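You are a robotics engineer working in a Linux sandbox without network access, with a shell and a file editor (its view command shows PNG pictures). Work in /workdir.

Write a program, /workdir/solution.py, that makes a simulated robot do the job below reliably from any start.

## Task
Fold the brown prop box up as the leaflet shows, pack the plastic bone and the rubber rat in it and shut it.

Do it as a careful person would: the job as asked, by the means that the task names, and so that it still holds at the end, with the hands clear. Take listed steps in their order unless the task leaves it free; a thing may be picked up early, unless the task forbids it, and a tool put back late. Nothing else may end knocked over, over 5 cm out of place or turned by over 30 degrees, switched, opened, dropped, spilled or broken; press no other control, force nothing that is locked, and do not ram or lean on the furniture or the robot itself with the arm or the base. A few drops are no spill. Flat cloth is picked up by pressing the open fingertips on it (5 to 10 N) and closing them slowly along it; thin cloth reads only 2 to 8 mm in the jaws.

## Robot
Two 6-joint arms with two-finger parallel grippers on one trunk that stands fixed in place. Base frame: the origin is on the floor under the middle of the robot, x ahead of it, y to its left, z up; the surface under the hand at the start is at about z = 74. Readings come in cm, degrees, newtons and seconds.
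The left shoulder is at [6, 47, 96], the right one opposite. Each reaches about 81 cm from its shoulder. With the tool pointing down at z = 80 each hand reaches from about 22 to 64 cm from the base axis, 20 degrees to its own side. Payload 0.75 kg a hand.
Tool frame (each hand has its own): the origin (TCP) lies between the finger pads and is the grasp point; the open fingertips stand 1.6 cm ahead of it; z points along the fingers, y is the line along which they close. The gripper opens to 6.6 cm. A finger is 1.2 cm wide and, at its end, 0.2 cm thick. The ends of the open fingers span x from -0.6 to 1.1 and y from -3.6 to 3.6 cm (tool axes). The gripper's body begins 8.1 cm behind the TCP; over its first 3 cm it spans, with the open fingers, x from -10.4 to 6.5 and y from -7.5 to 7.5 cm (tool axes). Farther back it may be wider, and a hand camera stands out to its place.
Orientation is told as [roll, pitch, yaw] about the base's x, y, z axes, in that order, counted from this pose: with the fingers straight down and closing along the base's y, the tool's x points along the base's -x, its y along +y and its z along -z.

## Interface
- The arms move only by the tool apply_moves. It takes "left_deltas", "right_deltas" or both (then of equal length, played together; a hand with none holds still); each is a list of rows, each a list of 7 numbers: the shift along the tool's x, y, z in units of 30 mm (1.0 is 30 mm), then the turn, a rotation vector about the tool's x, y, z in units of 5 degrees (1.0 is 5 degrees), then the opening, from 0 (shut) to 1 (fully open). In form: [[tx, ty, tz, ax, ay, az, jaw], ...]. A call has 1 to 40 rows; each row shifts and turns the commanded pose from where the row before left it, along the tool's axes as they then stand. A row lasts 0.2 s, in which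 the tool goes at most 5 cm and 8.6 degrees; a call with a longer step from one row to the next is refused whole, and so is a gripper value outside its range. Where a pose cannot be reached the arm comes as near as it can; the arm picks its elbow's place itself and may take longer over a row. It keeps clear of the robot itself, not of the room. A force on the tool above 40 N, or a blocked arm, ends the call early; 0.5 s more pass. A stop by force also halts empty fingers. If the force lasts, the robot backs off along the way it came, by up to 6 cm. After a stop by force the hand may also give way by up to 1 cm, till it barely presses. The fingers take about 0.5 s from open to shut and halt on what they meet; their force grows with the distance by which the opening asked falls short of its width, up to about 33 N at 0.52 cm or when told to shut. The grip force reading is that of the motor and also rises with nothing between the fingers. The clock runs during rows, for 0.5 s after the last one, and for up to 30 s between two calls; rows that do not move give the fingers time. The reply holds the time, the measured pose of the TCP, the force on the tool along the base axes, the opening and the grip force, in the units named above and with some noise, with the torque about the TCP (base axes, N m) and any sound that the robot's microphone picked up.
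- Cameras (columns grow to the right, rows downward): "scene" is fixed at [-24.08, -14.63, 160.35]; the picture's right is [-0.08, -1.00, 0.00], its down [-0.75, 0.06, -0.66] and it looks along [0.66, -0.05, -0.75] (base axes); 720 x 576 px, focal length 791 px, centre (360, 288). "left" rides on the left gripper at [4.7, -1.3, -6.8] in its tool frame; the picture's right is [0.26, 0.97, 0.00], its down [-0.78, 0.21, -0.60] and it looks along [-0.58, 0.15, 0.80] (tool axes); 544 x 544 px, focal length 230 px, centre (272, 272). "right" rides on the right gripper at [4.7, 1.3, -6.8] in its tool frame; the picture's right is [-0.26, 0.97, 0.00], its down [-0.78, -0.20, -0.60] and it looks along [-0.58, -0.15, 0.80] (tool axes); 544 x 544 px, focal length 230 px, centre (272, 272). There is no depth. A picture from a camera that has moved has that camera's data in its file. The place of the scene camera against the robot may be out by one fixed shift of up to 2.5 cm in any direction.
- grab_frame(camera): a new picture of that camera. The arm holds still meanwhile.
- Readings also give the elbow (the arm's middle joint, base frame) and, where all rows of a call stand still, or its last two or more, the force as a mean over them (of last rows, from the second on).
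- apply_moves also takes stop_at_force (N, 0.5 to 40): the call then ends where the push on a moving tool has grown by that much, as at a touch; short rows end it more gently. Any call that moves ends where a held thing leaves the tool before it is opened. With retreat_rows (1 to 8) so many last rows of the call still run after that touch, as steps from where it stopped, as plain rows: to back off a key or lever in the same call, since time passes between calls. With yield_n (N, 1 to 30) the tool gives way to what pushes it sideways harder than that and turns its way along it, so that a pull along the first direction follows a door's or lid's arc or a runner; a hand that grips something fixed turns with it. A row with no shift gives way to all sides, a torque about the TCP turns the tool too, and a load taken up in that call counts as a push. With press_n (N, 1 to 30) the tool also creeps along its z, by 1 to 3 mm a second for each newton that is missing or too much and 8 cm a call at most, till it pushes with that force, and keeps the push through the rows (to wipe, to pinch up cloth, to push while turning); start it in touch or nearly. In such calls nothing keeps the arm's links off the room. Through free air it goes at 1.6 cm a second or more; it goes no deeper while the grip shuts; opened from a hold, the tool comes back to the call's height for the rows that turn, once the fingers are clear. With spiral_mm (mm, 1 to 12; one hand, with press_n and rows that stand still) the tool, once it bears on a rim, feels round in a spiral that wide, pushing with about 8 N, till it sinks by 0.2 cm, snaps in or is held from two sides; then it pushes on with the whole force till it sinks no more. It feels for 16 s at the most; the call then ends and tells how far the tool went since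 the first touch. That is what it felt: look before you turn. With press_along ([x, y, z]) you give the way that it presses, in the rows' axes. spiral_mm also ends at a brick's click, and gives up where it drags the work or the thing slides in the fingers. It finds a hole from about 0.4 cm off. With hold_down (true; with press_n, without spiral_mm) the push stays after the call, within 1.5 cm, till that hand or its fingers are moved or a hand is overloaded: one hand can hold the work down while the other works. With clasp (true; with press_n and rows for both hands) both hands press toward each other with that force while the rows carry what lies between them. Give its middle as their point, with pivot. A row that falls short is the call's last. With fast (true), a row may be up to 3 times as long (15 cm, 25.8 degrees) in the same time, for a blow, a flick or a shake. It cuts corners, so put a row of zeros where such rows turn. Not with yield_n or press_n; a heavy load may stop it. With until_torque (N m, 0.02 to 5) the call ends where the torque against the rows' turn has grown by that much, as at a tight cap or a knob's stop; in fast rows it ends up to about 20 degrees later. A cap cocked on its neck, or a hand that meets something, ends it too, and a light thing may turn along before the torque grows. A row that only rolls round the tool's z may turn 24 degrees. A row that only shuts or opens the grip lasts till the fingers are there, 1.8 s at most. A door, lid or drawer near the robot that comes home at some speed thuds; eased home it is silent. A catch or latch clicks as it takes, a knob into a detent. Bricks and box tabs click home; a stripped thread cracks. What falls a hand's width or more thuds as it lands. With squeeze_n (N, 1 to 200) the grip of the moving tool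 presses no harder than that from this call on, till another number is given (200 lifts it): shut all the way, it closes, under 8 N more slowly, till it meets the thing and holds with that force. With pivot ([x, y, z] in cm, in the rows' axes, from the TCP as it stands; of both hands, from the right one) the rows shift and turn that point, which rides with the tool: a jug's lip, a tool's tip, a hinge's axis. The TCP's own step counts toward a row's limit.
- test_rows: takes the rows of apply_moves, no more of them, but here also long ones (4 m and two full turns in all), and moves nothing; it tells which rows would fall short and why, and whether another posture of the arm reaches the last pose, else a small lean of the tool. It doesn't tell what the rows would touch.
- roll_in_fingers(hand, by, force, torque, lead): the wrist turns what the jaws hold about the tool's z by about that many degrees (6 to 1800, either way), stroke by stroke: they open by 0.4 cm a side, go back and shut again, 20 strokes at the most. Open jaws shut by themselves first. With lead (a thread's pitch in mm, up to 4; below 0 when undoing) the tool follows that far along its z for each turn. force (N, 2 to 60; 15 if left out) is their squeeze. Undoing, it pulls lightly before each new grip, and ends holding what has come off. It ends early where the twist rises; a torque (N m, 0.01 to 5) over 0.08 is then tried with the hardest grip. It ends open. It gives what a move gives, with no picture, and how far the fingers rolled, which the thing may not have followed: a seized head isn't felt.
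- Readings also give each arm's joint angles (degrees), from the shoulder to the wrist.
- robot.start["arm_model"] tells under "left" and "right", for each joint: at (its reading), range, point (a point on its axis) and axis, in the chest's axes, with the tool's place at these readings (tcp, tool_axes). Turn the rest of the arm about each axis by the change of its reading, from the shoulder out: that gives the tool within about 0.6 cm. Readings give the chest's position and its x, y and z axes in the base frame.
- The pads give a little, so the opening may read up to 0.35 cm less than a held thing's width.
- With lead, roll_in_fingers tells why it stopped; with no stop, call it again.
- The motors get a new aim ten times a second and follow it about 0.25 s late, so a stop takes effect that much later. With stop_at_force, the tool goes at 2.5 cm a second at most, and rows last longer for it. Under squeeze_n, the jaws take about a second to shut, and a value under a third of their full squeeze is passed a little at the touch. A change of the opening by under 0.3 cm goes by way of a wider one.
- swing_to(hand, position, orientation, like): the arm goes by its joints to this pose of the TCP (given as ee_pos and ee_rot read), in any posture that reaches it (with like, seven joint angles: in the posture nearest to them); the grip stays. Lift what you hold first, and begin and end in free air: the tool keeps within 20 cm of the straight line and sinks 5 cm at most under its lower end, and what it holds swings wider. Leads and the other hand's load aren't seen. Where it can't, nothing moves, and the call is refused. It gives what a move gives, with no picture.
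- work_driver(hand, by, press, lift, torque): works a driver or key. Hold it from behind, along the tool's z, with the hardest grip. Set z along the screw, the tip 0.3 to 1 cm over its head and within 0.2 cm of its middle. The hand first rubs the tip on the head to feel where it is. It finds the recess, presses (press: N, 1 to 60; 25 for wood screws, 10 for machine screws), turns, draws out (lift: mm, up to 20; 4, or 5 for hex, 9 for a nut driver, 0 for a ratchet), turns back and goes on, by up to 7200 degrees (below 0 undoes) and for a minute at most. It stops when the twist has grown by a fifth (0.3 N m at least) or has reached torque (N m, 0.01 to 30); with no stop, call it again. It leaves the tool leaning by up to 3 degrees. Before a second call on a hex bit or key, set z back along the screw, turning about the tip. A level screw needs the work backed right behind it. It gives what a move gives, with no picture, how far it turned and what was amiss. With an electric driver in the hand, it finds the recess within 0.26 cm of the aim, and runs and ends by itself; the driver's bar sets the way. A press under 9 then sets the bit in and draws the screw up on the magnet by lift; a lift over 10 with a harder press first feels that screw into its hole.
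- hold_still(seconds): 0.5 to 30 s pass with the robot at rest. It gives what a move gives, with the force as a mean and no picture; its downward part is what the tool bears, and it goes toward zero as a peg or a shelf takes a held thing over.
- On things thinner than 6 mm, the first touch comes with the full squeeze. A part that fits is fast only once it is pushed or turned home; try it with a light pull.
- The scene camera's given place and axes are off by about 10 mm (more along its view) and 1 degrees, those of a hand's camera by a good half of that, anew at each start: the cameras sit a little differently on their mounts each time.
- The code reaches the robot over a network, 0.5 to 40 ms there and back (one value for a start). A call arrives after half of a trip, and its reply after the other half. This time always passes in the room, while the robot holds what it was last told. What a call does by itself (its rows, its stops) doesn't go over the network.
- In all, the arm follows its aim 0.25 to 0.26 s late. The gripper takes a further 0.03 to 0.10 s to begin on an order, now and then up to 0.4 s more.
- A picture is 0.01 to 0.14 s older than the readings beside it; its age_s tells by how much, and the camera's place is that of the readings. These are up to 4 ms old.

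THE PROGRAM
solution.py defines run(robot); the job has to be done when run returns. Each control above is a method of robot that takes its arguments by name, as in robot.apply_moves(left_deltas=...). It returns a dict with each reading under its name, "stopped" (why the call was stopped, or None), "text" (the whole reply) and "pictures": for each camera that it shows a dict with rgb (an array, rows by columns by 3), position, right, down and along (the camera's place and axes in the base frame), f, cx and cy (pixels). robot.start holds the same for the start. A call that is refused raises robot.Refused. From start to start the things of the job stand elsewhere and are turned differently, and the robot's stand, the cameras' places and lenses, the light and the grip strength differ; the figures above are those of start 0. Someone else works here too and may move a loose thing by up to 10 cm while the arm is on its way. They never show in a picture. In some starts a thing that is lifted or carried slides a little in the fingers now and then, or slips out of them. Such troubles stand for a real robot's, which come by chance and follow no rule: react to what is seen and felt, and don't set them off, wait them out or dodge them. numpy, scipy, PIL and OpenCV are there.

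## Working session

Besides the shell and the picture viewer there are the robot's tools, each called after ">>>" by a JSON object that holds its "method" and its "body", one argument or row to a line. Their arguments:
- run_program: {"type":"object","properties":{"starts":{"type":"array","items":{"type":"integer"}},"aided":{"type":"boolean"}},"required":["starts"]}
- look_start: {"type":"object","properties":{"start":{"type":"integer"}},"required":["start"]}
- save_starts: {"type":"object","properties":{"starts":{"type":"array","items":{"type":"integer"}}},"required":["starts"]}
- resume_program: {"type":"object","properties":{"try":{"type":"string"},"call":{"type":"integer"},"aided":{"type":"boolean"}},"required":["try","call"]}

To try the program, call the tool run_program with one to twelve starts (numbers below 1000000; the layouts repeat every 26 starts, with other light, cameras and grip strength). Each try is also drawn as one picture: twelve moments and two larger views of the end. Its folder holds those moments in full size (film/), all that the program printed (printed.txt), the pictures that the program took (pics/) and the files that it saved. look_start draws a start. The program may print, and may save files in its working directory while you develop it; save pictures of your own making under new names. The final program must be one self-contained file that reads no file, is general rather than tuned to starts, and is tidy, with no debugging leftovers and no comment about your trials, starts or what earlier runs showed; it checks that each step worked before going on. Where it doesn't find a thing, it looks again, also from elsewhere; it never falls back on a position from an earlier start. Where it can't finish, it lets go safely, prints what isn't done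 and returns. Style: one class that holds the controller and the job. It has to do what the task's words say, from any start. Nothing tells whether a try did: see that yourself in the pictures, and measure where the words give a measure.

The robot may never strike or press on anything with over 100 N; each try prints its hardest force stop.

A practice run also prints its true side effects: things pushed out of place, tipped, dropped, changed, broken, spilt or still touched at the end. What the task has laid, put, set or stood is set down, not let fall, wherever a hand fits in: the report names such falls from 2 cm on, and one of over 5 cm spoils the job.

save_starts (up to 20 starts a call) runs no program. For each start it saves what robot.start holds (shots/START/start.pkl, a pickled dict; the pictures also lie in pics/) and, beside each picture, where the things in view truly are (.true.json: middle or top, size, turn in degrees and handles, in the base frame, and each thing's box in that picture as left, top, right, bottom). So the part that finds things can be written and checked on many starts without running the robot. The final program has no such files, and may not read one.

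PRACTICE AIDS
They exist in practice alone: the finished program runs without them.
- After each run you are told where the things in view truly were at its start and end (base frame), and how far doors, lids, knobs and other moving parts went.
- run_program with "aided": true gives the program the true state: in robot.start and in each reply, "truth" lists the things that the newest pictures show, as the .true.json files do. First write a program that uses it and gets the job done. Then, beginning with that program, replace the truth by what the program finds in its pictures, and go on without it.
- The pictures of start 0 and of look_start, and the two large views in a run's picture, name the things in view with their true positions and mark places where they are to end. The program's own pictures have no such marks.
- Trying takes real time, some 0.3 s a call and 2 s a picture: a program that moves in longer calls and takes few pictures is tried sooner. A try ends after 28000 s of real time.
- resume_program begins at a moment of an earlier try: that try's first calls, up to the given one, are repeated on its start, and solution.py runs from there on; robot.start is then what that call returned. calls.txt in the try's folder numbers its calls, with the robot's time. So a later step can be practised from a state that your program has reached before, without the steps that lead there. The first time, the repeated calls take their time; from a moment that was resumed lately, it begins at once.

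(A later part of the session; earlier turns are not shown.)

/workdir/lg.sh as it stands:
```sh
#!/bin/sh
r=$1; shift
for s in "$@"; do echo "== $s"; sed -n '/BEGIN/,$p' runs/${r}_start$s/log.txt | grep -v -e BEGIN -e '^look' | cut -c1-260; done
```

```bash
cd /workdir; ./lg.sh 012 5 | cut -c1-150
```

```text
== 5
FLAP (-8.15, 0) [-8.15 -3.    0.  ] [-0. -1.  0.] 22 -1 10.64702858716413
#16  r (-10.4,-3.0,6.7) e(0.2,0.0,-0.1) F(-3,-21,1) w6.6 |  B(0.0,0.0)0 
#17  r (-10.5,-3.1,1.1) e(0.1,-0.1,-0.1) F(1,1,6) w6.6 |  B(0.0,0.0)0 
#18 touch r (-10.3,-3.1,-0.1) e(-0.3,-0.1,-0.3) F(-6,-18,5) w5.5 |  B(0.0,0.0)0 
#19 bite r (-10.4,-3.1,-0.2) e(-0.3,-0.1,-0.4) F(-5,-11,12) w5.2 |  B(0.0,0.1)0 
#20 stroke0 a46 w5.2 r (-9.5,-3.0,1.6) e(-0.2,0.0,-0.4) F(-11,-16,14) w4.5 |  B(0.1,0.1)0 
#21 back r (-10.6,-3.1,0.0) e(0.1,-0.1,-0.3) F(6,19,-5) w6.5 |  B(0.5,0.1)0 
#22 rebite w5.0 r (-10.0,-3.1,0.0) e(-0.1,-0.1,-0.3) F(-5,-13,11) w5.1 |  B(0.4,0.1)0 
#23 stroke1 a70 w4.6 r (-9.2,-3.0,1.4) e(0.0,0.0,-0.4) F(-6,-9,12) w3.8 |  B(0.4,0.2)0 
#24 back r (-10.5,-3.1,0.0) e(0.1,-0.1,-0.3) F(6,19,-5) w6.5 | rfe=1 B(0.8,0.3)0 
#25 pinch r (-7.9,-2.8,0.8) e(0.0,0.2,0.3) F(6,21,-7) w0.0 | rfe=1 B(0.8,0.2)0 
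#26 bend0 r (-7.9,-2.9,0.8) e(0.0,0.1,0.3) F(4,14,-6) w0.0 | rfe=1 B(0.8,0.2)0 
#27 let go r (-8.1,-3.2,1.3) e(-0.2,-0.2,-0.2) F(1,3,-8) w4.0 | rfe=1 B(0.8,0.2)0 
#28 bend0 r (-8.0,-3.0,0.1) e(-0.1,0.0,-0.4) F(-5,-19,4) w0.0 | rfe=1 B(0.8,0.2)0 
#29 wait 20 rfe=1 B(0.8,0.2)0
#30 let go r (-8.1,-2.9,1.5) e(-0.2,0.1,0.0) F(5,15,-7) w4.0 | rfe=1 B(0.8,0.2)0 
#31 bend20 r (-7.9,-3.1,0.2) e(-0.2,-0.1,-0.3) F(-9,-18,4) w0.0 | rfe=1 B(0.8,0.2)0 
#32 let go r (-8.0,-3.1,1.4) e(-0.1,-0.1,-0.1) F(5,14,-8) w4.0 | rfe=1 B(0.8,0.2)0 
#33 bend20 r (-7.9,-3.2,0.3) e(-0.1,-0.2,-0.2) F(-9,-22,4) w0.0 | rfe=1 B(0.8,0.2)0 
#34 let go r (-8.0,-3.0,1.5) e(-0.1,0.0,0.0) F(5,19,-8) w4.0 | rfe=1 B(0.8,0.2)0 
#35 bend35 r (-7.9,-3.1,0.3) e(-0.2,-0.1,-0.1) F(-13,-24,5) w0.0 | rfe=1 B(0.8,0.2)0 
#36 let go r (-8.0,-2.9,1.5) e(-0.1,0.1,0.0) F(7,21,-7) w4.0 | rfe=1 B(0.8,0.2)0 
#37  r (-8.0,-3.0,8.0) e(-0.1,0.0,0.0) F(-1,-5,-9) w4.0 | rfe=1 B(0.8,0.2)0 
FLAP (8.15, 0) [8.15 0.   0.  ] [0. 1. 0.] 12 1 14.306687494074907
#39  r (10.5,0.0,6.4) e(-0.2,0.0,-0.3) F(-16,-18,2) w6.6 | rfe=1 B(0.0,0.0)0 
#40  r (10.6,0.1,1.0) e(0.0,0.1,-0.2) F(5,7,4) w6.6 | rfe=1 B(0.0,0.0)0 
#41 touch r (10.1,-0.1,0.1) e(0.0,-0.1,-0.1) F(18,19,-6) w5.5 | rfe=1 B(-0.2,0.0)0 
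#42 bite r (10.0,-0.3,-0.1) e(-0.1,-0.3,-0.2) F(16,18,-2) w4.9 | rfe=1 B(-0.6,0.0)0 
#43 stroke0 a46 w5.2 r (9.3,-0.4,1.6) e(0.0,-0.4,-0.3) F(3,7,12) w4.4 | ls=1 rfe=1 B(-0.6,-0.1)0 
#44 back r (10.5,-0.3,0.0) e(-0.1,-0.3,-0.3) F(-12,-16,12) w6.6 | ls=1 rfe=1 B(-0.9,-0.1)0 
#45 rebite w5.0 r (9.6,-0.3,0.1) e(-0.2,-0.3,-0.2) F(3,1,-3) w4.5 | ls=1 rfe=1 B(-1.2,-0.2)1 
#46 stroke1 a70 w4.6 r (9.0,-0.3,1.4) e(-0.2,-0.3,-0.4) F(2,2,12) w3.9 | rfe=1 B(-1.1,-0.1)1 
#47 back r (10.3,-0.2,0.0) e(-0.3,-0.2,-0.3) F(-13,-15,11) w6.5 | rfe=1 B(-1.4,0.0)1 
#48 pinch r (7.6,0.0,0.4) e(-0.3,-0.1,-0.1) F(-14,-17,3) w0.0 | rfe=1 B(-1.6,-0.1)2 
#49 bend22 r (7.9,0.1,0.7) e(0.1,0.1,0.2) F(11,18,-8) w0.0 | rfe=1 B(-1.6,-0.1)2 
#50 let go r (8.0,0.2,2.1) e(0.1,0.2,0.6) F(-5,-6,-7) w4.0 | rfe=1 B(-1.6,-0.1)2 
#51  r (8.0,-0.1,8.2) e(0.1,-0.1,0.2) F(-2,-4,-9) w4.0 | rfe=1 B(-1.6,-0.1)2 
FLAP (-7.7, -23.5) [ -7.7 -23.5   0. ] [-0. -1.  0.] 22 -1 30.84626865719423
#53  r (-9.4,-23.4,6.8) e(0.4,0.1,0.0) F(6,12,-7) w5.9 | rfe=1 B(0.0,0.0)0 
#54  r (-9.8,-23.5,5.0) e(0.0,0.0,3.7) F(2,3,6) w5.9 | rfe=1 B(0.0,0.0)0 right hand out of reach, approached as far as the arm can: row 3 (row 3: the 
#55 touch r (-9.8,-23.5,5.0) e(-0.6,-0.1,4.8) F(2,2,6) w5.9 | rfe=1 B(0.0,0.0)0 right hand out of reach, approached as far as the arm can: row 1 (row 
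#56 bite r (-9.8,-23.5,4.9) e(-0.6,0.0,4.7) F(1,3,4) w4.7 | rfe=1 B(0.0,0.0)0 right hand out of reach, approached as far as the arm can: row 1 (row 1:
#57 stroke0 a48 w4.3 r (-9.8,-23.9,2.1) e(-1.3,-0.2,0.5) F(-4,-9,4) w4.1 | rfe=1 B(0.0,0.0)0 right hand out of reach, approached as far as the arm can
#58 back r (-9.7,-23.2,0.4) e(0.1,0.2,0.1) F(6,12,-8) w5.9 | rfe=1 B(0.1,0.1)0 right hand out of reach, approached as far as the arm can: row 19 (row 
#59 rebite w4.1 r (-9.5,-23.2,0.7) e(-0.5,0.3,0.4) F(2,3,-8) w3.7 | rfe=1 B(0.1,0.1)0 
#60 stroke1 a72 w3.7 r (-9.4,-23.1,0.7) e(-1.1,0.6,-0.7) F(4,8,-8) w4.0 | rfe=1 B(0.1,0.1)0 right hand out of reach, approached as far as the arm can:
#61 back r (-9.8,-23.4,0.8) e(0.0,0.1,0.5) F(7,12,-6) w5.9 | rfe=1 B(0.1,0.1)0 right hand out of reach, approached as far as the arm can: row 18 (row 
#62 pinch r (-9.8,-23.4,0.8) e(-2.4,0.1,0.3) F(7,10,-7) w5.9 | rfe=1 B(0.1,0.1)0 right hand out of reach, approached as far as the arm can: row 1 (row
#63 bend30 r (-9.8,-23.3,0.8) e(-2.5,0.3,0.4) F(5,6,-4) w4.4 | rfe=1 B(0.1,0.1)0 right hand out of reach, approached as far as the arm can: row 1 (row
#64 let go r (-9.7,-23.4,0.8) e(-2.3,0.1,-0.7) F(5,5,-6) w2.4 | rfe=1 B(0.1,0.1)0 right hand out of reach, approached as far as the arm can: row 1 (ro
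#65  r (-7.6,-23.6,8.2) e(-0.1,-0.1,0.2) F(-2,-3,-9) w4.0 | rfe=1 B(0.1,0.1)0 
FLAP (7.7, -23.5) [  7.7 -23.5   0. ] [-0. -1.  0.] 22 -1 30.551056979402034
#67  r (9.6,-23.7,6.7) e(-0.2,-0.2,0.0) F(-14,-11,2) w5.9 | rfe=1 B(0.0,0.0)0 
#68  r (9.7,-23.4,1.4) e(-0.1,0.1,0.1) F(4,3,5) w5.9 | rfe=1 B(0.0,0.0)0 
#69 touch r (9.2,-23.2,0.2) e(0.0,0.3,0.0) F(14,11,-7) w4.6 | rfe=1 B(-0.1,0.0)-1 
#70 bite r (9.1,-23.2,0.0) e(-0.1,0.3,-0.2) F(12,10,-6) w4.0 | rfe=1 B(-0.2,0.1)-1 
#71 stroke0 a48 w4.3 r (8.5,-23.3,1.4) e(-0.1,0.2,-0.3) F(4,5,8) w3.6 | rfe=1 B(-0.2,0.1)-1 
#72 back r (9.5,-23.3,0.0) e(-0.3,0.2,-0.3) F(-11,-9,8) w5.8 | rfe=1 B(-0.4,0.0)-2 
#73 rebite w4.1 r (8.7,-23.2,0.1) e(-0.3,0.3,-0.2) F(11,12,-7) w3.5 | rfe=1 B(-0.5,0.1)-2 
#74 stroke1 a72 w3.7 r (8.3,-23.3,1.4) e(0.0,0.2,-0.1) F(6,2,10) w3.5 | rfe=1 B(-0.5,0.1)-2 
#75 back r (9.4,-23.3,0.0) e(-0.4,0.2,-0.3) F(-13,-9,10) w5.9 | rfe=1 B(-0.6,0.2)-3 
#76 pinch r (7.4,-23.3,0.5) e(0.0,0.2,0.0) F(-7,-5,2) w0.0 | rfe=1 B(-0.6,0.2)-3 
#77 bend30 r (7.5,-23.5,0.5) e(0.2,0.0,0.1) F(3,4,5) w0.0 | rfe=1 B(-0.6,0.2)-3 
#78 let go r (7.5,-23.4,1.5) e(0.0,0.0,0.0) F(-12,-10,3) w4.0 | rfe=1 B(-0.6,0.2)-3 
#79  r (7.5,-23.4,8.3) e(0.0,0.1,0.3) F(-2,-3,-9) w4.0 | rfe=1 B(-0.6,0.2)-3 
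FLAP (0, -29.84) [  0.   -29.84   0.  ] [-1. -0.  0.] 22 -1 30.434277329607248
#81  r (0.1,-31.9,6.7) e(0.1,0.1,0.0) F(13,6,-4) w5.9 | rfe=1 B(0.0,0.0)0 
#82  r (0.1,-32.0,1.1) e(0.1,0.0,-0.2) F(3,2,7) w5.9 | rfe=1 B(0.0,0.0)0 
#83 touch r (-0.2,-31.4,0.1) e(-0.2,0.0,-0.1) F(-10,-6,4) w4.6 | rfe=1 B(0.0,0.3)0 
#84 bite r (-0.2,-31.5,-0.1) e(-0.2,-0.1,-0.2) F(-10,-7,10) w4.2 | rfe=1 B(0.0,0.4)0 
#85 stroke0 a48 w4.4 r (-0.1,-30.8,1.4) e(-0.1,-0.1,-0.3) F(-12,-12,14) w3.7 | rfe=1 B(0.1,0.5)0 
#86 back r (0.1,-32.0,0.1) e(0.1,0.0,-0.2) F(13,7,-8) w6.0 | rfe=1 B(0.2,1.0)0 
#87 rebite w4.2 r (-0.1,-31.1,0.1) e(-0.1,0.0,-0.2) F(-3,-1,5) w3.7 | rfe=1 B(0.1,0.9)0 
#88 stroke1 a72 w3.8 r (0.1,-30.6,1.2) e(0.1,-0.1,-0.3) F(-9,-11,9) w3.1 | rfe=1 B(0.1,0.9)0 
#89 back r (0.0,-32.1,0.1) e(0.0,0.0,-0.2) F(11,7,-7) w6.0 | rfe=1 B(0.2,1.5)0 
#90 pinch r (0.1,-29.5,0.6) e(0.1,0.1,0.1) F(12,7,-7) w0.0 | rfe=1 B(0.1,1.8)0 
#91 bend30 r (0.0,-29.6,0.3) e(0.0,-0.1,-0.1) F(-8,-10,5) w0.0 | rfe=1 B(0.1,1.8)0 
#92 let go r (0.0,-29.6,1.5) e(0.0,0.0,0.0) F(11,8,-7) w4.0 | rfe=1 B(0.1,1.8)0 
#93  r (0.0,-29.7,7.9) e(0.0,-0.1,-0.1) F(-3,-2,-10) w4.0 | rfe=1 B(0.1,1.8)0 
#95  r (0.1,-36.5,26.0) e(-0.1,-0.1,-0.3) F(-1,1,-10) w4.0 | rfe=1 B(0.0,0.0)0 
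#97 wait 20 rfe=1 B(0.0,0.0)0
```

```bash
cd /workdir; ls; ls dev; wc -l dev/*.py; cat mk.sh lg.sh
```

```text
dev
fake.py
geo.py
leaf.py
lg.sh
maps.py
mk.sh
outline.py
pics
runs
shots
solution.py
start0
t1.py
t2.py
t3.py
t4.py
t5.py
t6.py
t7.py
t8.py
t9.py
v
e1.py
e2.py
e3.py
e4.py
e5.py
e6.py
e7.py
e8.py
e9.py
est0.py
fit0.py
lib0.py
lib1.py
lib2.py
model.py
ops.py
   18 dev/e1.py
   13 dev/e2.py
   21 dev/e3.py
   22 dev/e4.py
   27 dev/e5.py
   29 dev/e6.py
   27 dev/e7.py
   37 dev/e8.py
    8 dev/e9.py
   82 dev/est0.py
   71 dev/fit0.py
   48 dev/lib0.py
   86 dev/lib1.py
  102 dev/lib2.py
   43 dev/model.py
   57 dev/ops.py
  691 total
#!/bin/sh
cat dev/lib1.py dev/model.py dev/fit0.py dev/est0.py dev/lib2.py dev/ops.py "$@" | grep -v '^from model' > solution.py
#!/bin/sh
r=$1; shift
for s in "$@"; do echo "== $s"; sed -n '/BEGIN/,$p' runs/${r}_start$s/log.txt | grep -v -e BEGIN -e '^look' | cut -c1-260; done
```

```bash
cd /workdir; cat dev/lib1.py dev/model.py
```

```text
import numpy as np, pickle, time, cv2, os
from scipy.spatial.transform import Rotation as Rot
np.set_printoptions(precision=2,suppress=True,linewidth=170)
R0=np.diag([-1.,1,-1]); CT=np.array([[0,0,1],[0,1,0],[-1,0,0.]])
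def rot(rpy): return Rot.from_euler('xyz',rpy,degrees=True).as_matrix()@R0
def rpy(R): return Rot.from_matrix(R@R0).as_euler('xyz',degrees=True)
def RV(v): return cv2.Rodrigues(np.radians(np.array(v,float)))[0]
def VR(R): return np.degrees(Rot.from_matrix(R).as_rotvec())
def A(*a): return np.array(a,float)
def unit(v): v=np.array(v,float); return v/np.linalg.norm(v)
def RX(a): return RV([a,0,0])
def RY(a): return RV([0,a,0])
def RZ(a): return RV([0,0,a])
SG={'left':-1,'right':1}; L1,L2,L3,EL=30.59,30.0,19.97,78.69
LIM=np.array([[-175,175],[-104,70],[2,178],[-175,175],[-105,126],[-175,175.]])
def shoulder(h): return A(6,-47*SG[h],96.01)
def fk(h,q):
    Ra=RZ(q[0]); e=shoulder(h)+L1*(Ra@RY(q[1]-EL))[:,0]; Rf=Ra@RY(q[1]+q[2]-90); w=e+L2*Rf[:,0]
    R4=Rf@RX(q[3]); R5=R4@RY(q[4]); R=R5@RX(q[5])@CT
    return w+L3*R[:,2],R,np.array([[0,0,1],Ra[:,1],Ra[:,1],Rf[:,0],R4[:,1],R5[:,0]]),np.array([shoulder(h),shoulder(h),e,w,w,w])
def ik(h,p,R,near=None):
    d=p-L3*R[:,2]-shoulder(h); r=np.linalg.norm(d)
    if r>L1+L2-.02: return None
    el=np.degrees(np.arcsin(d[2]/r)+np.arccos((L1**2+r*r-L2**2)/(2*L1*r))); bend=np.degrees(np.arccos((r*r-L1**2-L2**2)/(2*L1*L2)))
    q=A(np.degrees(np.arctan2(d[1],d[0])),EL-el,bend+90-EL,0,0,0)
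    M=(RZ(q[0])@RY(q[1]+q[2]-90)).T@R@CT.T
    q[3:]=np.degrees([np.arctan2(M[1,0],-M[2,0]),np.arccos(np.clip(M[0,0],-1,1)),np.arctan2(M[0,1],M[0,2])])
    if near is not None:
        alt=q*[1,1,1,1,-1,1]+[0,0,0,180,0,180]
        c=[near+(x-near+180)%360-180 for x in (q,alt)]
        q=min(c,key=lambda x:abs(x-near).sum())
    return q
def margin(q): return -99 if q is None else min((q-LIM[:,0]).min(),(LIM[:,1]-q).min())
def readq(h,r):
    s=SG[h]; q=np.array(r[h+'_joint angles'])[[0,1,3,4,5,6]]*[s,1,1,s,1,s]
    k=ik(h,np.array(r[h+'_ee_pos']),rot(r[h+'_ee_rot']),q)
    return q if k is None or abs(k-q).max()>3 else k
STD=('clock','ee_pos','ee_rot','force','torque','grip_width','grip_force','joint angles','elbow','chest position','chest axes','mean force')
class Bot:
    def __init__(s,robot):
        s.r=robot; s.last=robot.start; s.log=[]; s.T={}; s.out=open('log.txt','w'); s.calls=0
        s.q={h:readq(h,s.last) for h in SG}
        s.cmd={h:s.meas(h) for h in SG}
        s.jaw={h:min(1,s.last[h+'_grip_width']/6.59) for h in SG}
        s.note(robot.start)
    def say(s,*a): print(*a,file=s.out,flush=True)
    def note(s,r):
        for t in r.get('truth',[]): s.T[t['name'].replace('brown prop box ','')]=t
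    def meas(s,h): return np.array(s.last[h+'_ee_pos']),rot(s.last[h+'_ee_rot'])
    def rows(s,h,wps,jaw,step,rstep):
        p0,Ra=s.cmd[h]; rows=[]
        for p,R in wps:
            p=np.array(p,float); rv=VR(Ra.T@R)
            n=int(max(1,np.ceil(np.linalg.norm(p-p0)/step-1e-6),np.ceil(np.linalg.norm(rv)/rstep-1e-6)))
            for i in range(n):
                rows.append([float(x) for x in list(Ra.T@(p-p0)/n/3)+list(rv/n/5)+[jaw]])
                Ra=Ra@RV(rv/n)
                q=ik(h,p0+(p-p0)*(i+1)/n,Ra,s.q[h])
                if margin(q)<1: s.say('UNREACHABLE',h,p,q)
                else: s.q[h]=q
            p0=p;Ra=R
        s.cmd[h]=(p0,Ra)
        return rows
    def path(s,h,wps,jaw=None,step=3,rstep=8,quiet=False,**kw):
        if jaw is not None: s.jaw[h]=jaw
        rows=s.rows(h,wps,s.jaw[h],step,rstep)
        for i in range(0,len(rows),40):
            r=s.r.apply_moves(**{h+'_deltas':rows[i:i+40]},**kw); s.last=r; s.note(r); s.calls+=1
            if r['stopped']: break
        p,R=s.meas(h)
        extra=[l for l in r['text'].split('\n') if l.split(':')[0].replace('left_','').replace('right_','') not in STD and 'allow a turn' not in l]
        if not quiet or extra: s.say(f"#{s.calls} {r['clock']:.1f}",h[0],'cmd',s.cmd[h][0],'err',p-s.cmd[h][0],VR(R@s.cmd[h][1].T).round(1),'F',r[h+'_force'],extra or '')
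        if r['stopped'] or 'out of reach' in r['text']: s.cmd[h]=(p,R); s.q[h]=readq(h,r)
        return r
    def go(s,h,p,R=None,**kw): return s.path(h,[(p,s.cmd[h][1] if R is None else R)],**kw)
    def travel(s,h,p,R,zmin=None,**kw):
        q0=s.q[h]; q1=ik(h,p,R); n=int(abs(q1-q0).max()/5)+1
        wps=[fk(h,q0+(q1-q0)*(i+1)/n)[:2] for i in range(n)]
        return s.path(h,wps,**kw)
    def pic(s,cam,tag=''):
        r=s.r.grab_frame(camera=cam); s.note(r); s.calls+=1
        s.log.append(dict(tag=tag,cam=cam,pic=r['pictures'][cam],read={k:v for k,v in s.last.items() if k not in('pictures','text','truth')},truth=dict(s.T),cmd=dict(s.cmd)))
        return r['pictures'][cam]
    def save(s): pickle.dump(s.log,open('log.pkl','wb'))
    def frame(s):
        b=s.T['brown prop box']; return A(*b['centre'][:2],74),RZ(b['yaw']+180)
import numpy as np, cv2
from scipy.spatial.transform import Rotation as Rot
def RV(v): return Rot.from_rotvec(np.radians(v)).as_matrix()
def VR(R): return np.degrees(Rot.from_matrix(R).as_rotvec())
def A(*a): return np.array(a,float)
def mirror(p): return [(-x,y) for x,y in p][::-1]
SIDE=[(8.15,-8.32),(13.05,-8.32),(13.05,8.33),(8.15,8.33)]
FEAR=[(8.42,8.33),(12.92,8.33),(12.92,11.9),(11.9,14.28),(8.42,14.28)]
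BEAR=[(8.42,-8.32),(8.42,-14.0),(11.9,-14.0),(12.92,-12.0),(12.92,-8.32)]
WING=[(7.7,-14.3),(7.7,-29.3),(11.68,-27.75),(11.68,-18.85),(10.25,-16.5),(8.75,-14.9)]
PANELS={
 'base':(None,None,None,[(-8.15,-8.65),(8.15,-8.65),(8.15,8.67),(-8.15,8.67)]),
 'left side':('base',(8.15,0),(0,-1),SIDE),
 'right side':('base',(-8.15,0),(0,1),mirror(SIDE)),
 'left front ear':('left side',(0,8.33),(1,0),FEAR),
 'right front ear':('right side',(0,8.33),(1,0),mirror(FEAR)),
 'left back ear':('left side',(0,-8.32),(-1,0),BEAR),
 'right back ear':('right side',(0,-8.32),(-1,0),mirror(BEAR)),
 'front wall':('base',(0,8.67),(1,0),[(-8.15,8.67),(8.15,8.67),(8.15,13.56),(-8.15,13.56)]),
 'wall top':('front wall',(0,13.56),(1,0),[(-7.85,13.56),(7.85,13.56),(7.85,14.24),(-7.85,14.24)]),
 'inner wall':('wall top',(0,14.24),(1,0),[(-7.85,14.24),(7.85,14.24),(7.66,18.82),(6.1,18.82),(6.1,19.1),(2.85,19.1),(2.85,18.82),(-2.85,18.82),(-2.85,19.1),(-6.1,19.1),(-6.1,18.82),(-7.66,18.82)]),
 'back wall':('base',(0,-8.65),(-1,0),[(-8.15,-13.55),(8.15,-13.55),(8.15,-8.65),(-8.15,-8.65)]),
 'lid':('back wall',(0,-13.55),(-1,0),[(-7.7,-29.84),(7.7,-29.84),(7.7,-13.55),(-7.7,-13.55)]),
 'left lid wing':('lid',(7.7,0),(0,-1),WING),
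 'right lid wing':('lid',(-7.7,0),(0,1),mirror(WING)),
 'lid flap':('lid',(0,-29.84),(-1,0),[(-5.95,-33.95),(5.95,-33.95),(6.96,-29.84),(-6.96,-29.84)]),
}
def panel_frames(ang):
    T={'base':(np.eye(3),A(0,0,0.15))}
    for n,(par,piv,ax,_) in PANELS.items():
        if par:
            R,t=T[par]; Q=RV(A(*ax,0)*ang.get(n,0)); p=A(*piv,0)
            T[n]=(R@Q,t+R@(p-Q@p))
    return T
def draw(rgb,Rc,c,o,F,ang,f=230.1,cx=272,cy=272,col=(0,255,0),s=1):
    T=panel_frames(ang)
    for n,(par,piv,ax,poly) in PANELS.items():
        R,t=T[n]; P=np.array([(x,y,.15) for x,y in poly]); P=np.concatenate([np.linspace(P[i],P[(i+1)%len(P)],12) for i in range(len(P))])
        Q=((P@R.T+t)@F.T+o-c)@Rc.T
        ok=Q[:,2]>1; uv=((Q[:,:2]/np.maximum(Q[:,2:],1)*f+[cx,cy])*s-.5)
        for i in range(len(P)-1):
            if ok[i] and ok[i+1]: cv2.line(rgb,tuple((uv[i]*16).astype(int).tolist()),tuple((uv[i+1]*16).astype(int).tolist()),col,1,cv2.LINE_AA,4)
    return rgb
```

```bash
cd /workdir; cat dev/lib2.py dev/ops.py
```

```text
def V(v,d=1): return '('+','.join(f'{x+0:.{d}f}' for x in np.round(v,d)+0.)+')'
KJ=A(1.4,4.2,5,.8,1.2,.17); FR=A(.15,1.14,.4,.15,.28,.17)
def grav(h,q):
    p,R,ax,pt=fk(h,q); up=unit(pt[2]-pt[1]); n=np.cross
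    return sum(m*.0981*ax[1]@n(c-pt[1],[0,0,-1]) for m,c in [(0.8,pt[1]+up*21),(0.32,(pt[2]+pt[3])/2),(0.41,pt[3]-ax[3]*4),(0.72,p-R[:,2]*11.5)])
class Way:
    def __init__(s,p,R=None,F=(0,0,0),jaw=None,pt=None,n=None): s.p,s.R,s.F,s.jaw,s.pt,s.n=A(*p),R,A(*F),jaw,pt,n
class Ctl(Cal):
    def __init__(s,robot):
        super().__init__(robot)
        s.sg={h:np.zeros(6) for h in SG}; s.F={h:np.zeros(3) for h in SG}; s.pt={h:TIP for h in SG}; s.rec=[]
    def aimed(s,h,q,sg,F):
        p,R,ax,pt=fk(h,q); g=grav(h,q)-6.5
        fr=FR+[0,.1*g,0,0,0,0]
        return q+sg*fr-[0,.39+.22*g,.05,0,0,0]+np.cross(ax,(p+R@s.pt[h]-pt)/100)@F/KJ
    def row(s,h,q,sg,F,jaw):
        p,R=fk(h,s.aimed(h,q,sg,F))[:2]; p0,Ra=s.cmd[h]; d=Ra.T@(p-p0); w=VR(Ra.T@R)
        k=min(1,4.8/max(np.linalg.norm(d),1e-9),8.4/max(np.linalg.norm(w),1e-9)); d,w=d*k,w*k
        s.cmd[h]=(p0+Ra@d,Ra@RV(w))
        return [float(x) for x in (*d/3,*w/5,jaw)]
    def play(s,seq,learn=.5,tag='',pre=True,**kw):
        """seq: hand -> list of (q,F,jaw), equal lengths"""
        rows={h:[] for h in seq}
        for i in range(len(next(iter(seq.values())))):
            new={h:np.clip(s.sg[h]+(seq[h][i][0]-s.q[h])/.03,-1,1) for h in seq}
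            if pre and any((abs(new[h]-s.sg[h])*FR).max()>.6 for h in seq):
                for h in seq: rows[h].append(s.row(h,s.q[h],new[h],s.F[h],s.jaw[h]))
            for h in seq:
                s.q[h],s.F[h],s.jaw[h]=seq[h][i]; s.sg[h]=new[h]
                rows[h].append(s.row(h,s.q[h],s.sg[h],s.F[h],s.jaw[h]))
        for h in seq: rows[h].append(s.row(h,s.q[h],s.sg[h],s.F[h],s.jaw[h]))
        for i in range(0,len(rows[h]),40):
            r=s.r.apply_moves(**{h+'_deltas':rows[h][i:i+40] for h in seq},**kw); s.last=r; s.note(r); s.calls+=1
            if r['stopped']: break
        extra=[l for l in r['text'].split('\n') if l.split(':')[0].replace('left_','').replace('right_','') not in STD and 'allow a turn' not in l and 'stops so far' not in l]
        out=''
        for h in seq:
            p,R=s.meas(h); pd,Rd=fk(h,s.q[h])[:2]; o,F=s.E.box()
            e=p+R@s.pt[h]-pd-Rd@s.pt[h]
            out+=f" {h[0]} {V(s.where(h,s.pt[h]))} e{V(F.T@e)} F{V(F.T@r[h+'_force'],0)} w{r[h+'_grip_width']:.1f}"
            s.rec.append(dict(h=h,qc=ik(h,*s.cmd[h],s.q[h]),qm=readq(h,r),qd=s.q[h],sg=s.sg[h],F=r[h+'_force'],T=r[h+'_torque'],Fd=s.F[h],stop=r['stopped'],n=s.calls))
            if r['stopped'] or 'out of reach' in r['text']:
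                s.cmd[h]=(p,R); s.q[h]=readq(h,r); s.F[h]=np.zeros(3); s.sg[h]=np.zeros(6)
            elif learn and not s.F[h].any():
                s.cmd[h]=(s.cmd[h][0]+learn*(p-pd),RV(learn*VR(R@Rd.T))@s.cmd[h][1])
        s.say(f"#{s.calls} {tag}{out} |",s.angles(),' '.join(extra)[:200])
        return r
    def solve(s,h,pb,Rb,pt,near):
        o,F=s.E.box(); R=F@Rb; p=o+F@A(*pb)-R@pt; x=s.E.x[s.E.sl(h)]; pm,Rm=p,R; q=near
        for i in range(3):
            q=ik(h,pm,Rm,near)
            if margin(q)<2: s.save(); raise RuntimeError(f'no reach {h} {pb} {q}')
            if i==2: return q
            pt_,Rt=arm_true(h,q,x); pm=pm+p-pt_; Rm=R@Rt.T@Rm
    def planned(s,h):
        o,F=s.E.box(); p,R=arm_true(h,s.q[h],s.E.x[s.E.sl(h)]); return F.T@(p+R@s.pt[h]-o),F.T@R
    def mv(s,step=2,turn=5,**kw):
        plans={h:kw.pop(h) for h in SG if h in kw}; plans={h:(v if isinstance(v,list) else [v]) for h,v in plans.items()}
        seq={h:[] for h in plans}; Fb=s.E.box()[1]; cur={}
        for h in plans:
            if plans[h][0].pt is not None: s.pt[h]=plans[h][0].pt
            cur[h]=(*s.planned(h),s.F[h],s.jaw[h],s.q[h])
        for ws in zip(*plans.values()):
            n=1
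            for h,w in zip(plans,ws):
                if w.R is None: w.R=cur[h][1]
                if w.jaw is None: w.jaw=cur[h][3]
                n=max(n,w.n or 1,np.linalg.norm(w.p-cur[h][0])/step,np.linalg.norm(VR(w.R@cur[h][1].T))/turn,np.linalg.norm(Fb@w.F-cur[h][2])/4)
            n=int(np.ceil(n-1e-3))
            for h,w in zip(plans,ws):
                p,R,F,j,q=cur[h]; rv=VR(w.R@R.T)
                for t in np.arange(1,n+1)/n:
                    q=s.solve(h,p+(w.p-p)*t,RV(rv*t)@R,s.pt[h],q); seq[h].append((q,F+(Fb@w.F-F)*t,j+(w.jaw-j)*t))
                cur[h]=(w.p,w.R,Fb@w.F,w.jaw,q)
        return s.play(seq,**kw)
    def swing(s,jaw=None,**kw):
        qs={h:kw.pop(h) for h in SG if h in kw}
        for h,w in qs.items():
            if isinstance(w,Way):
                if w.pt is not None: s.pt[h]=w.pt
                if w.jaw is not None: s.jaw[h]=w.jaw
                qs[h]=s.solve(h,w.p,w.R,s.pt[h],None)
        n=int(max(max(abs(q-s.q[h]).max()/6,np.linalg.norm(fk(h,q)[0]-fk(h,s.q[h])[0])/3.5,np.linalg.norm(VR(fk(h,q)[1].T@fk(h,s.q[h])[1]))/6.5) for h,q in qs.items()))+1
        return s.play({h:[(s.q[h]+(q-s.q[h])*t,np.zeros(3),s.jaw[h] if jaw is None else jaw) for t in np.arange(1,n+1)/n] for h,q in qs.items()},pre=False,**kw)
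    def travel(s,h,p,R,jaw=None): return s.swing(jaw=jaw,**{h:ik(h,p,R)})
    def angles(s):
        b=s.T['brown prop box']; o,F=s.E.box()
        return ' '.join(f"{''.join(w[0] for w in n.split())}={t['now']:.0f}" for n,t in s.T.items() if 'now' in t and abs(t['now'])>.5)+f" B{V((F.T@(A(*b['centre'])-o))[:2])}{(b['yaw']-s.E.x[-1])%360-180:.0f}"+(f" t{b['tilt']}" if b['tilt'] else '')
    def save(s): pickle.dump(s.log,open('log.pkl','wb')); pickle.dump(s.rec,open('rec.pkl','wb'))
    def wait(s,t): s.last=s.r.hold_still(seconds=t); s.calls+=1; s.note(s.last); s.say(f'#{s.calls} wait',t,s.angles())
    def sync(s):
        t=s.T['brown prop box']; s.E.x[-3:-1]=t['centre'][:2]; d=(t['yaw']-s.E.x[-1])%360-180; s.E.x[-1]+=d if abs(d)>.9 else 0
    def store(s): pickle.dump({k:getattr(s,k) for k in 'E cmd q jaw T calls sg F pt'.split()}|dict(E=(s.E.x,s.E.P)),open(f'state{s.calls}.pkl','wb'))
    def load(s,f):
        d=pickle.load(open(f,'rb')); T={**d['T'],**s.T}; E=Est([0,0],0); E.x,E.P=d['E']; s.__dict__.update(d); s.E=E; s.T=T
PARK={'left':A(28,34,102),'right':A(28,-42,102)}
def begin(robot,n=5):
    b=Ctl(robot); b.start_est()
    for h,oth in (('left','right'),('right','left')):
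        b.travel(oth,PARK[oth],rot([0,0,0])); b.calibrate(h,n)
    b.travel('right',PARK['right'],rot([0,0,0])); b.pic('scene'); b.store(); b.say('BEGIN')
    return b
UP=A(0,0,1); CORNER=A(1.1,0,1.7)
class Flap:
    def __init__(s,b,h,hinge,u,t,L,lam=22,cs=1):
        s.b,s.h,s.h0,s.u,s.t,s.L,s.lam,s.cs=b,h,A(*hinge,0),A(*u,0),A(*t,0),L,lam,cs
    def R(s,phi):
        f=np.radians(phi); c=s.u*np.cos(f)+UP*np.sin(f); l=np.radians(s.lam)
        z=(s.u*np.sin(f)-UP*np.cos(f))*np.cos(l)+s.t*np.sin(l); R=aim(z,c)
        return (R if s.cs*R[:,0]@s.t<0 else aim(z,-c)),c
    def way(s,ui,z,phi,w,cmd=None,F=0,n=None):
        R,c=s.R(phi)
        return Way(s.h0+s.u*ui+UP*z+c*w/2,R,F=(0,0,-F),jaw=np.clip((w if cmd is None else cmd)/6.59,0,1),pt=CORNER if s.cs>0 else A(-.6,0,1.7),n=n)
    def width(s,ui,phi,al):
        a,f=np.radians([al,phi]); return (s.L*np.cos(a)-ui)*np.cos(f)+(s.L*np.sin(a)-.15)*np.sin(f)
    def stroke(s,ui,al0,phi0,phi1,F,bite):
        a=np.radians(al0); r0=A(s.L*np.cos(a)-ui,s.L*np.sin(a)-.15); f=np.radians(phi0); hgt=r0@[-np.sin(f),np.cos(f)]
        out=[]
        for phi in np.r_[phi0+3,np.linspace(phi0+7,phi1,int((phi1-phi0-7)/5)+2)]:
            al=np.arange(0,120,.5); f=np.radians(phi); hh=-(s.L*np.cos(np.radians(al))-ui)*np.sin(f)+(s.L*np.sin(np.radians(al))-.15)*np.cos(f)
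            al=al[np.argmin(abs(hh-hgt)+(al>phi+80))]; w=s.width(ui,phi,al); out.append(s.way(ui,.3,phi,w,w-bite,F))
        return out,al,w
    def fold(s,sq=6,F=9,top=40,ui=-.55):
        b,h=s.b,s.h; mv=lambda w,**k:b.mv(**{h:w},**k); w0=s.L-ui; W=min(6.55,w0+1.3)
        b.swing(**{h:s.way(ui-.25,7,-4.5,W)}); mv(s.way(ui-.25,1.5,-4.5,W))
        mv([s.way(ui-.25,.4,-4.5,W,F=3,n=3),s.way(ui-.25,.4,-4.5,w0,F=3,n=3)],tag='touch')
        ui2=ui-.25
        mv([s.way(ui2,.3,-2.7,w0,F=F,n=2),s.way(ui2,.3,-2.7,w0,w0-.6,F,n=1),s.way(ui2,.3,-2.7,w0,w0-.6,F,n=3)],squeeze_n=sq,tag='bite')
        s.h0=s.h0+s.u*(ui2-ui)
        al=0; phi0=-2.7
        for k in range(2):
            ws,al,w=s.stroke(ui,al,phi0,top,F,.6); mv(ws,tag=f'stroke{k} a{al:.0f} w{w:.1f}')
            al-=21; w=s.width(ui,0,al); phi0=0
            mv([s.way(ui,.3,top,W,F=F,n=3),s.way(ui,.3,0,W,F=F)],tag='back')
            if k==0: mv([s.way(ui,.3,0,w,w-.6,F,n=4),s.way(ui,.3,0,w,w-.6,F,n=3)],tag=f'rebite w{w:.1f}')
        mv([s.way(ui,.3,0,w,F=F,n=4),s.way(ui,.3,8,w/2,F=F/2,n=4),s.way(-.15,.5,0,.3,0,n=4),s.way(-.15,.5,0,.3,0,n=3)],squeeze_n=12,tag='pinch')
    def bend(s,phi,hold=0):
        b,h=s.b,s.h; mv=lambda w,**k:b.mv(**{h:w},**k)
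        P=lambda f,w=.3,c=0,n=None:s.way(-.35*np.sin(np.radians(f))-w/2*np.cos(np.radians(f)),.15+.35*np.cos(np.radians(f))-w/2*np.sin(np.radians(f)),f,w,c,n=n)
        mv([P(0,n=5),P(0,n=2),P(phi/2),P(phi),P(phi,n=2)],learn=0,tag=f'bend{phi}')
        if hold: b.wait(hold)
        f=max(0,phi-20); mv([P(f),s.way(-2,1.5,0,4,n=5),s.way(-2,1.5,0,4,n=2)],learn=0,tag='let go')
    def leave(s): s.b.mv(**{s.h:s.way(-2,8,0,4)})
def begin_right(robot,n=6):
    b=Ctl(robot); b.start_est()
    b.travel('left',PARK['left'],rot([0,0,0])); b.calibrate('right',n)
    b.travel('right',PARK['right'],rot([0,0,0])); b.pic('scene'); b.store(); b.say('BEGIN')
    return b
def score(b,h,ways):
    o,F=b.E.box(); m=99; near=None
    for w in ways:
        R=F@w.R; q=ik(h,o+F@w.p-R@(TIP if w.pt is None else w.pt),R,near)
        if q is None: return -99
        near=q; m=min(m,margin(q),q[4]-15,q[2]-22)
    return m
def best_flap(b,h,hg,u,t,L,ss,lams):
    c=[Flap(b,h,A(*hg)+A(*t)*s,u,A(*t)*sg,L,lam,cs) for s in ss for sg in (1,-1) for lam in lams for cs in (1,-1)]
    sc=[score(b,h,[f.way(-.6,.3,p,6.5) for p in range(-5,41,9)]+[f.way(-2,8,0,4)]) for f in c]; f=c[int(np.argmax(sc))]
    b.say('FLAP',hg,f.h0,f.t,f.lam,f.cs,max(sc)); return f
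```

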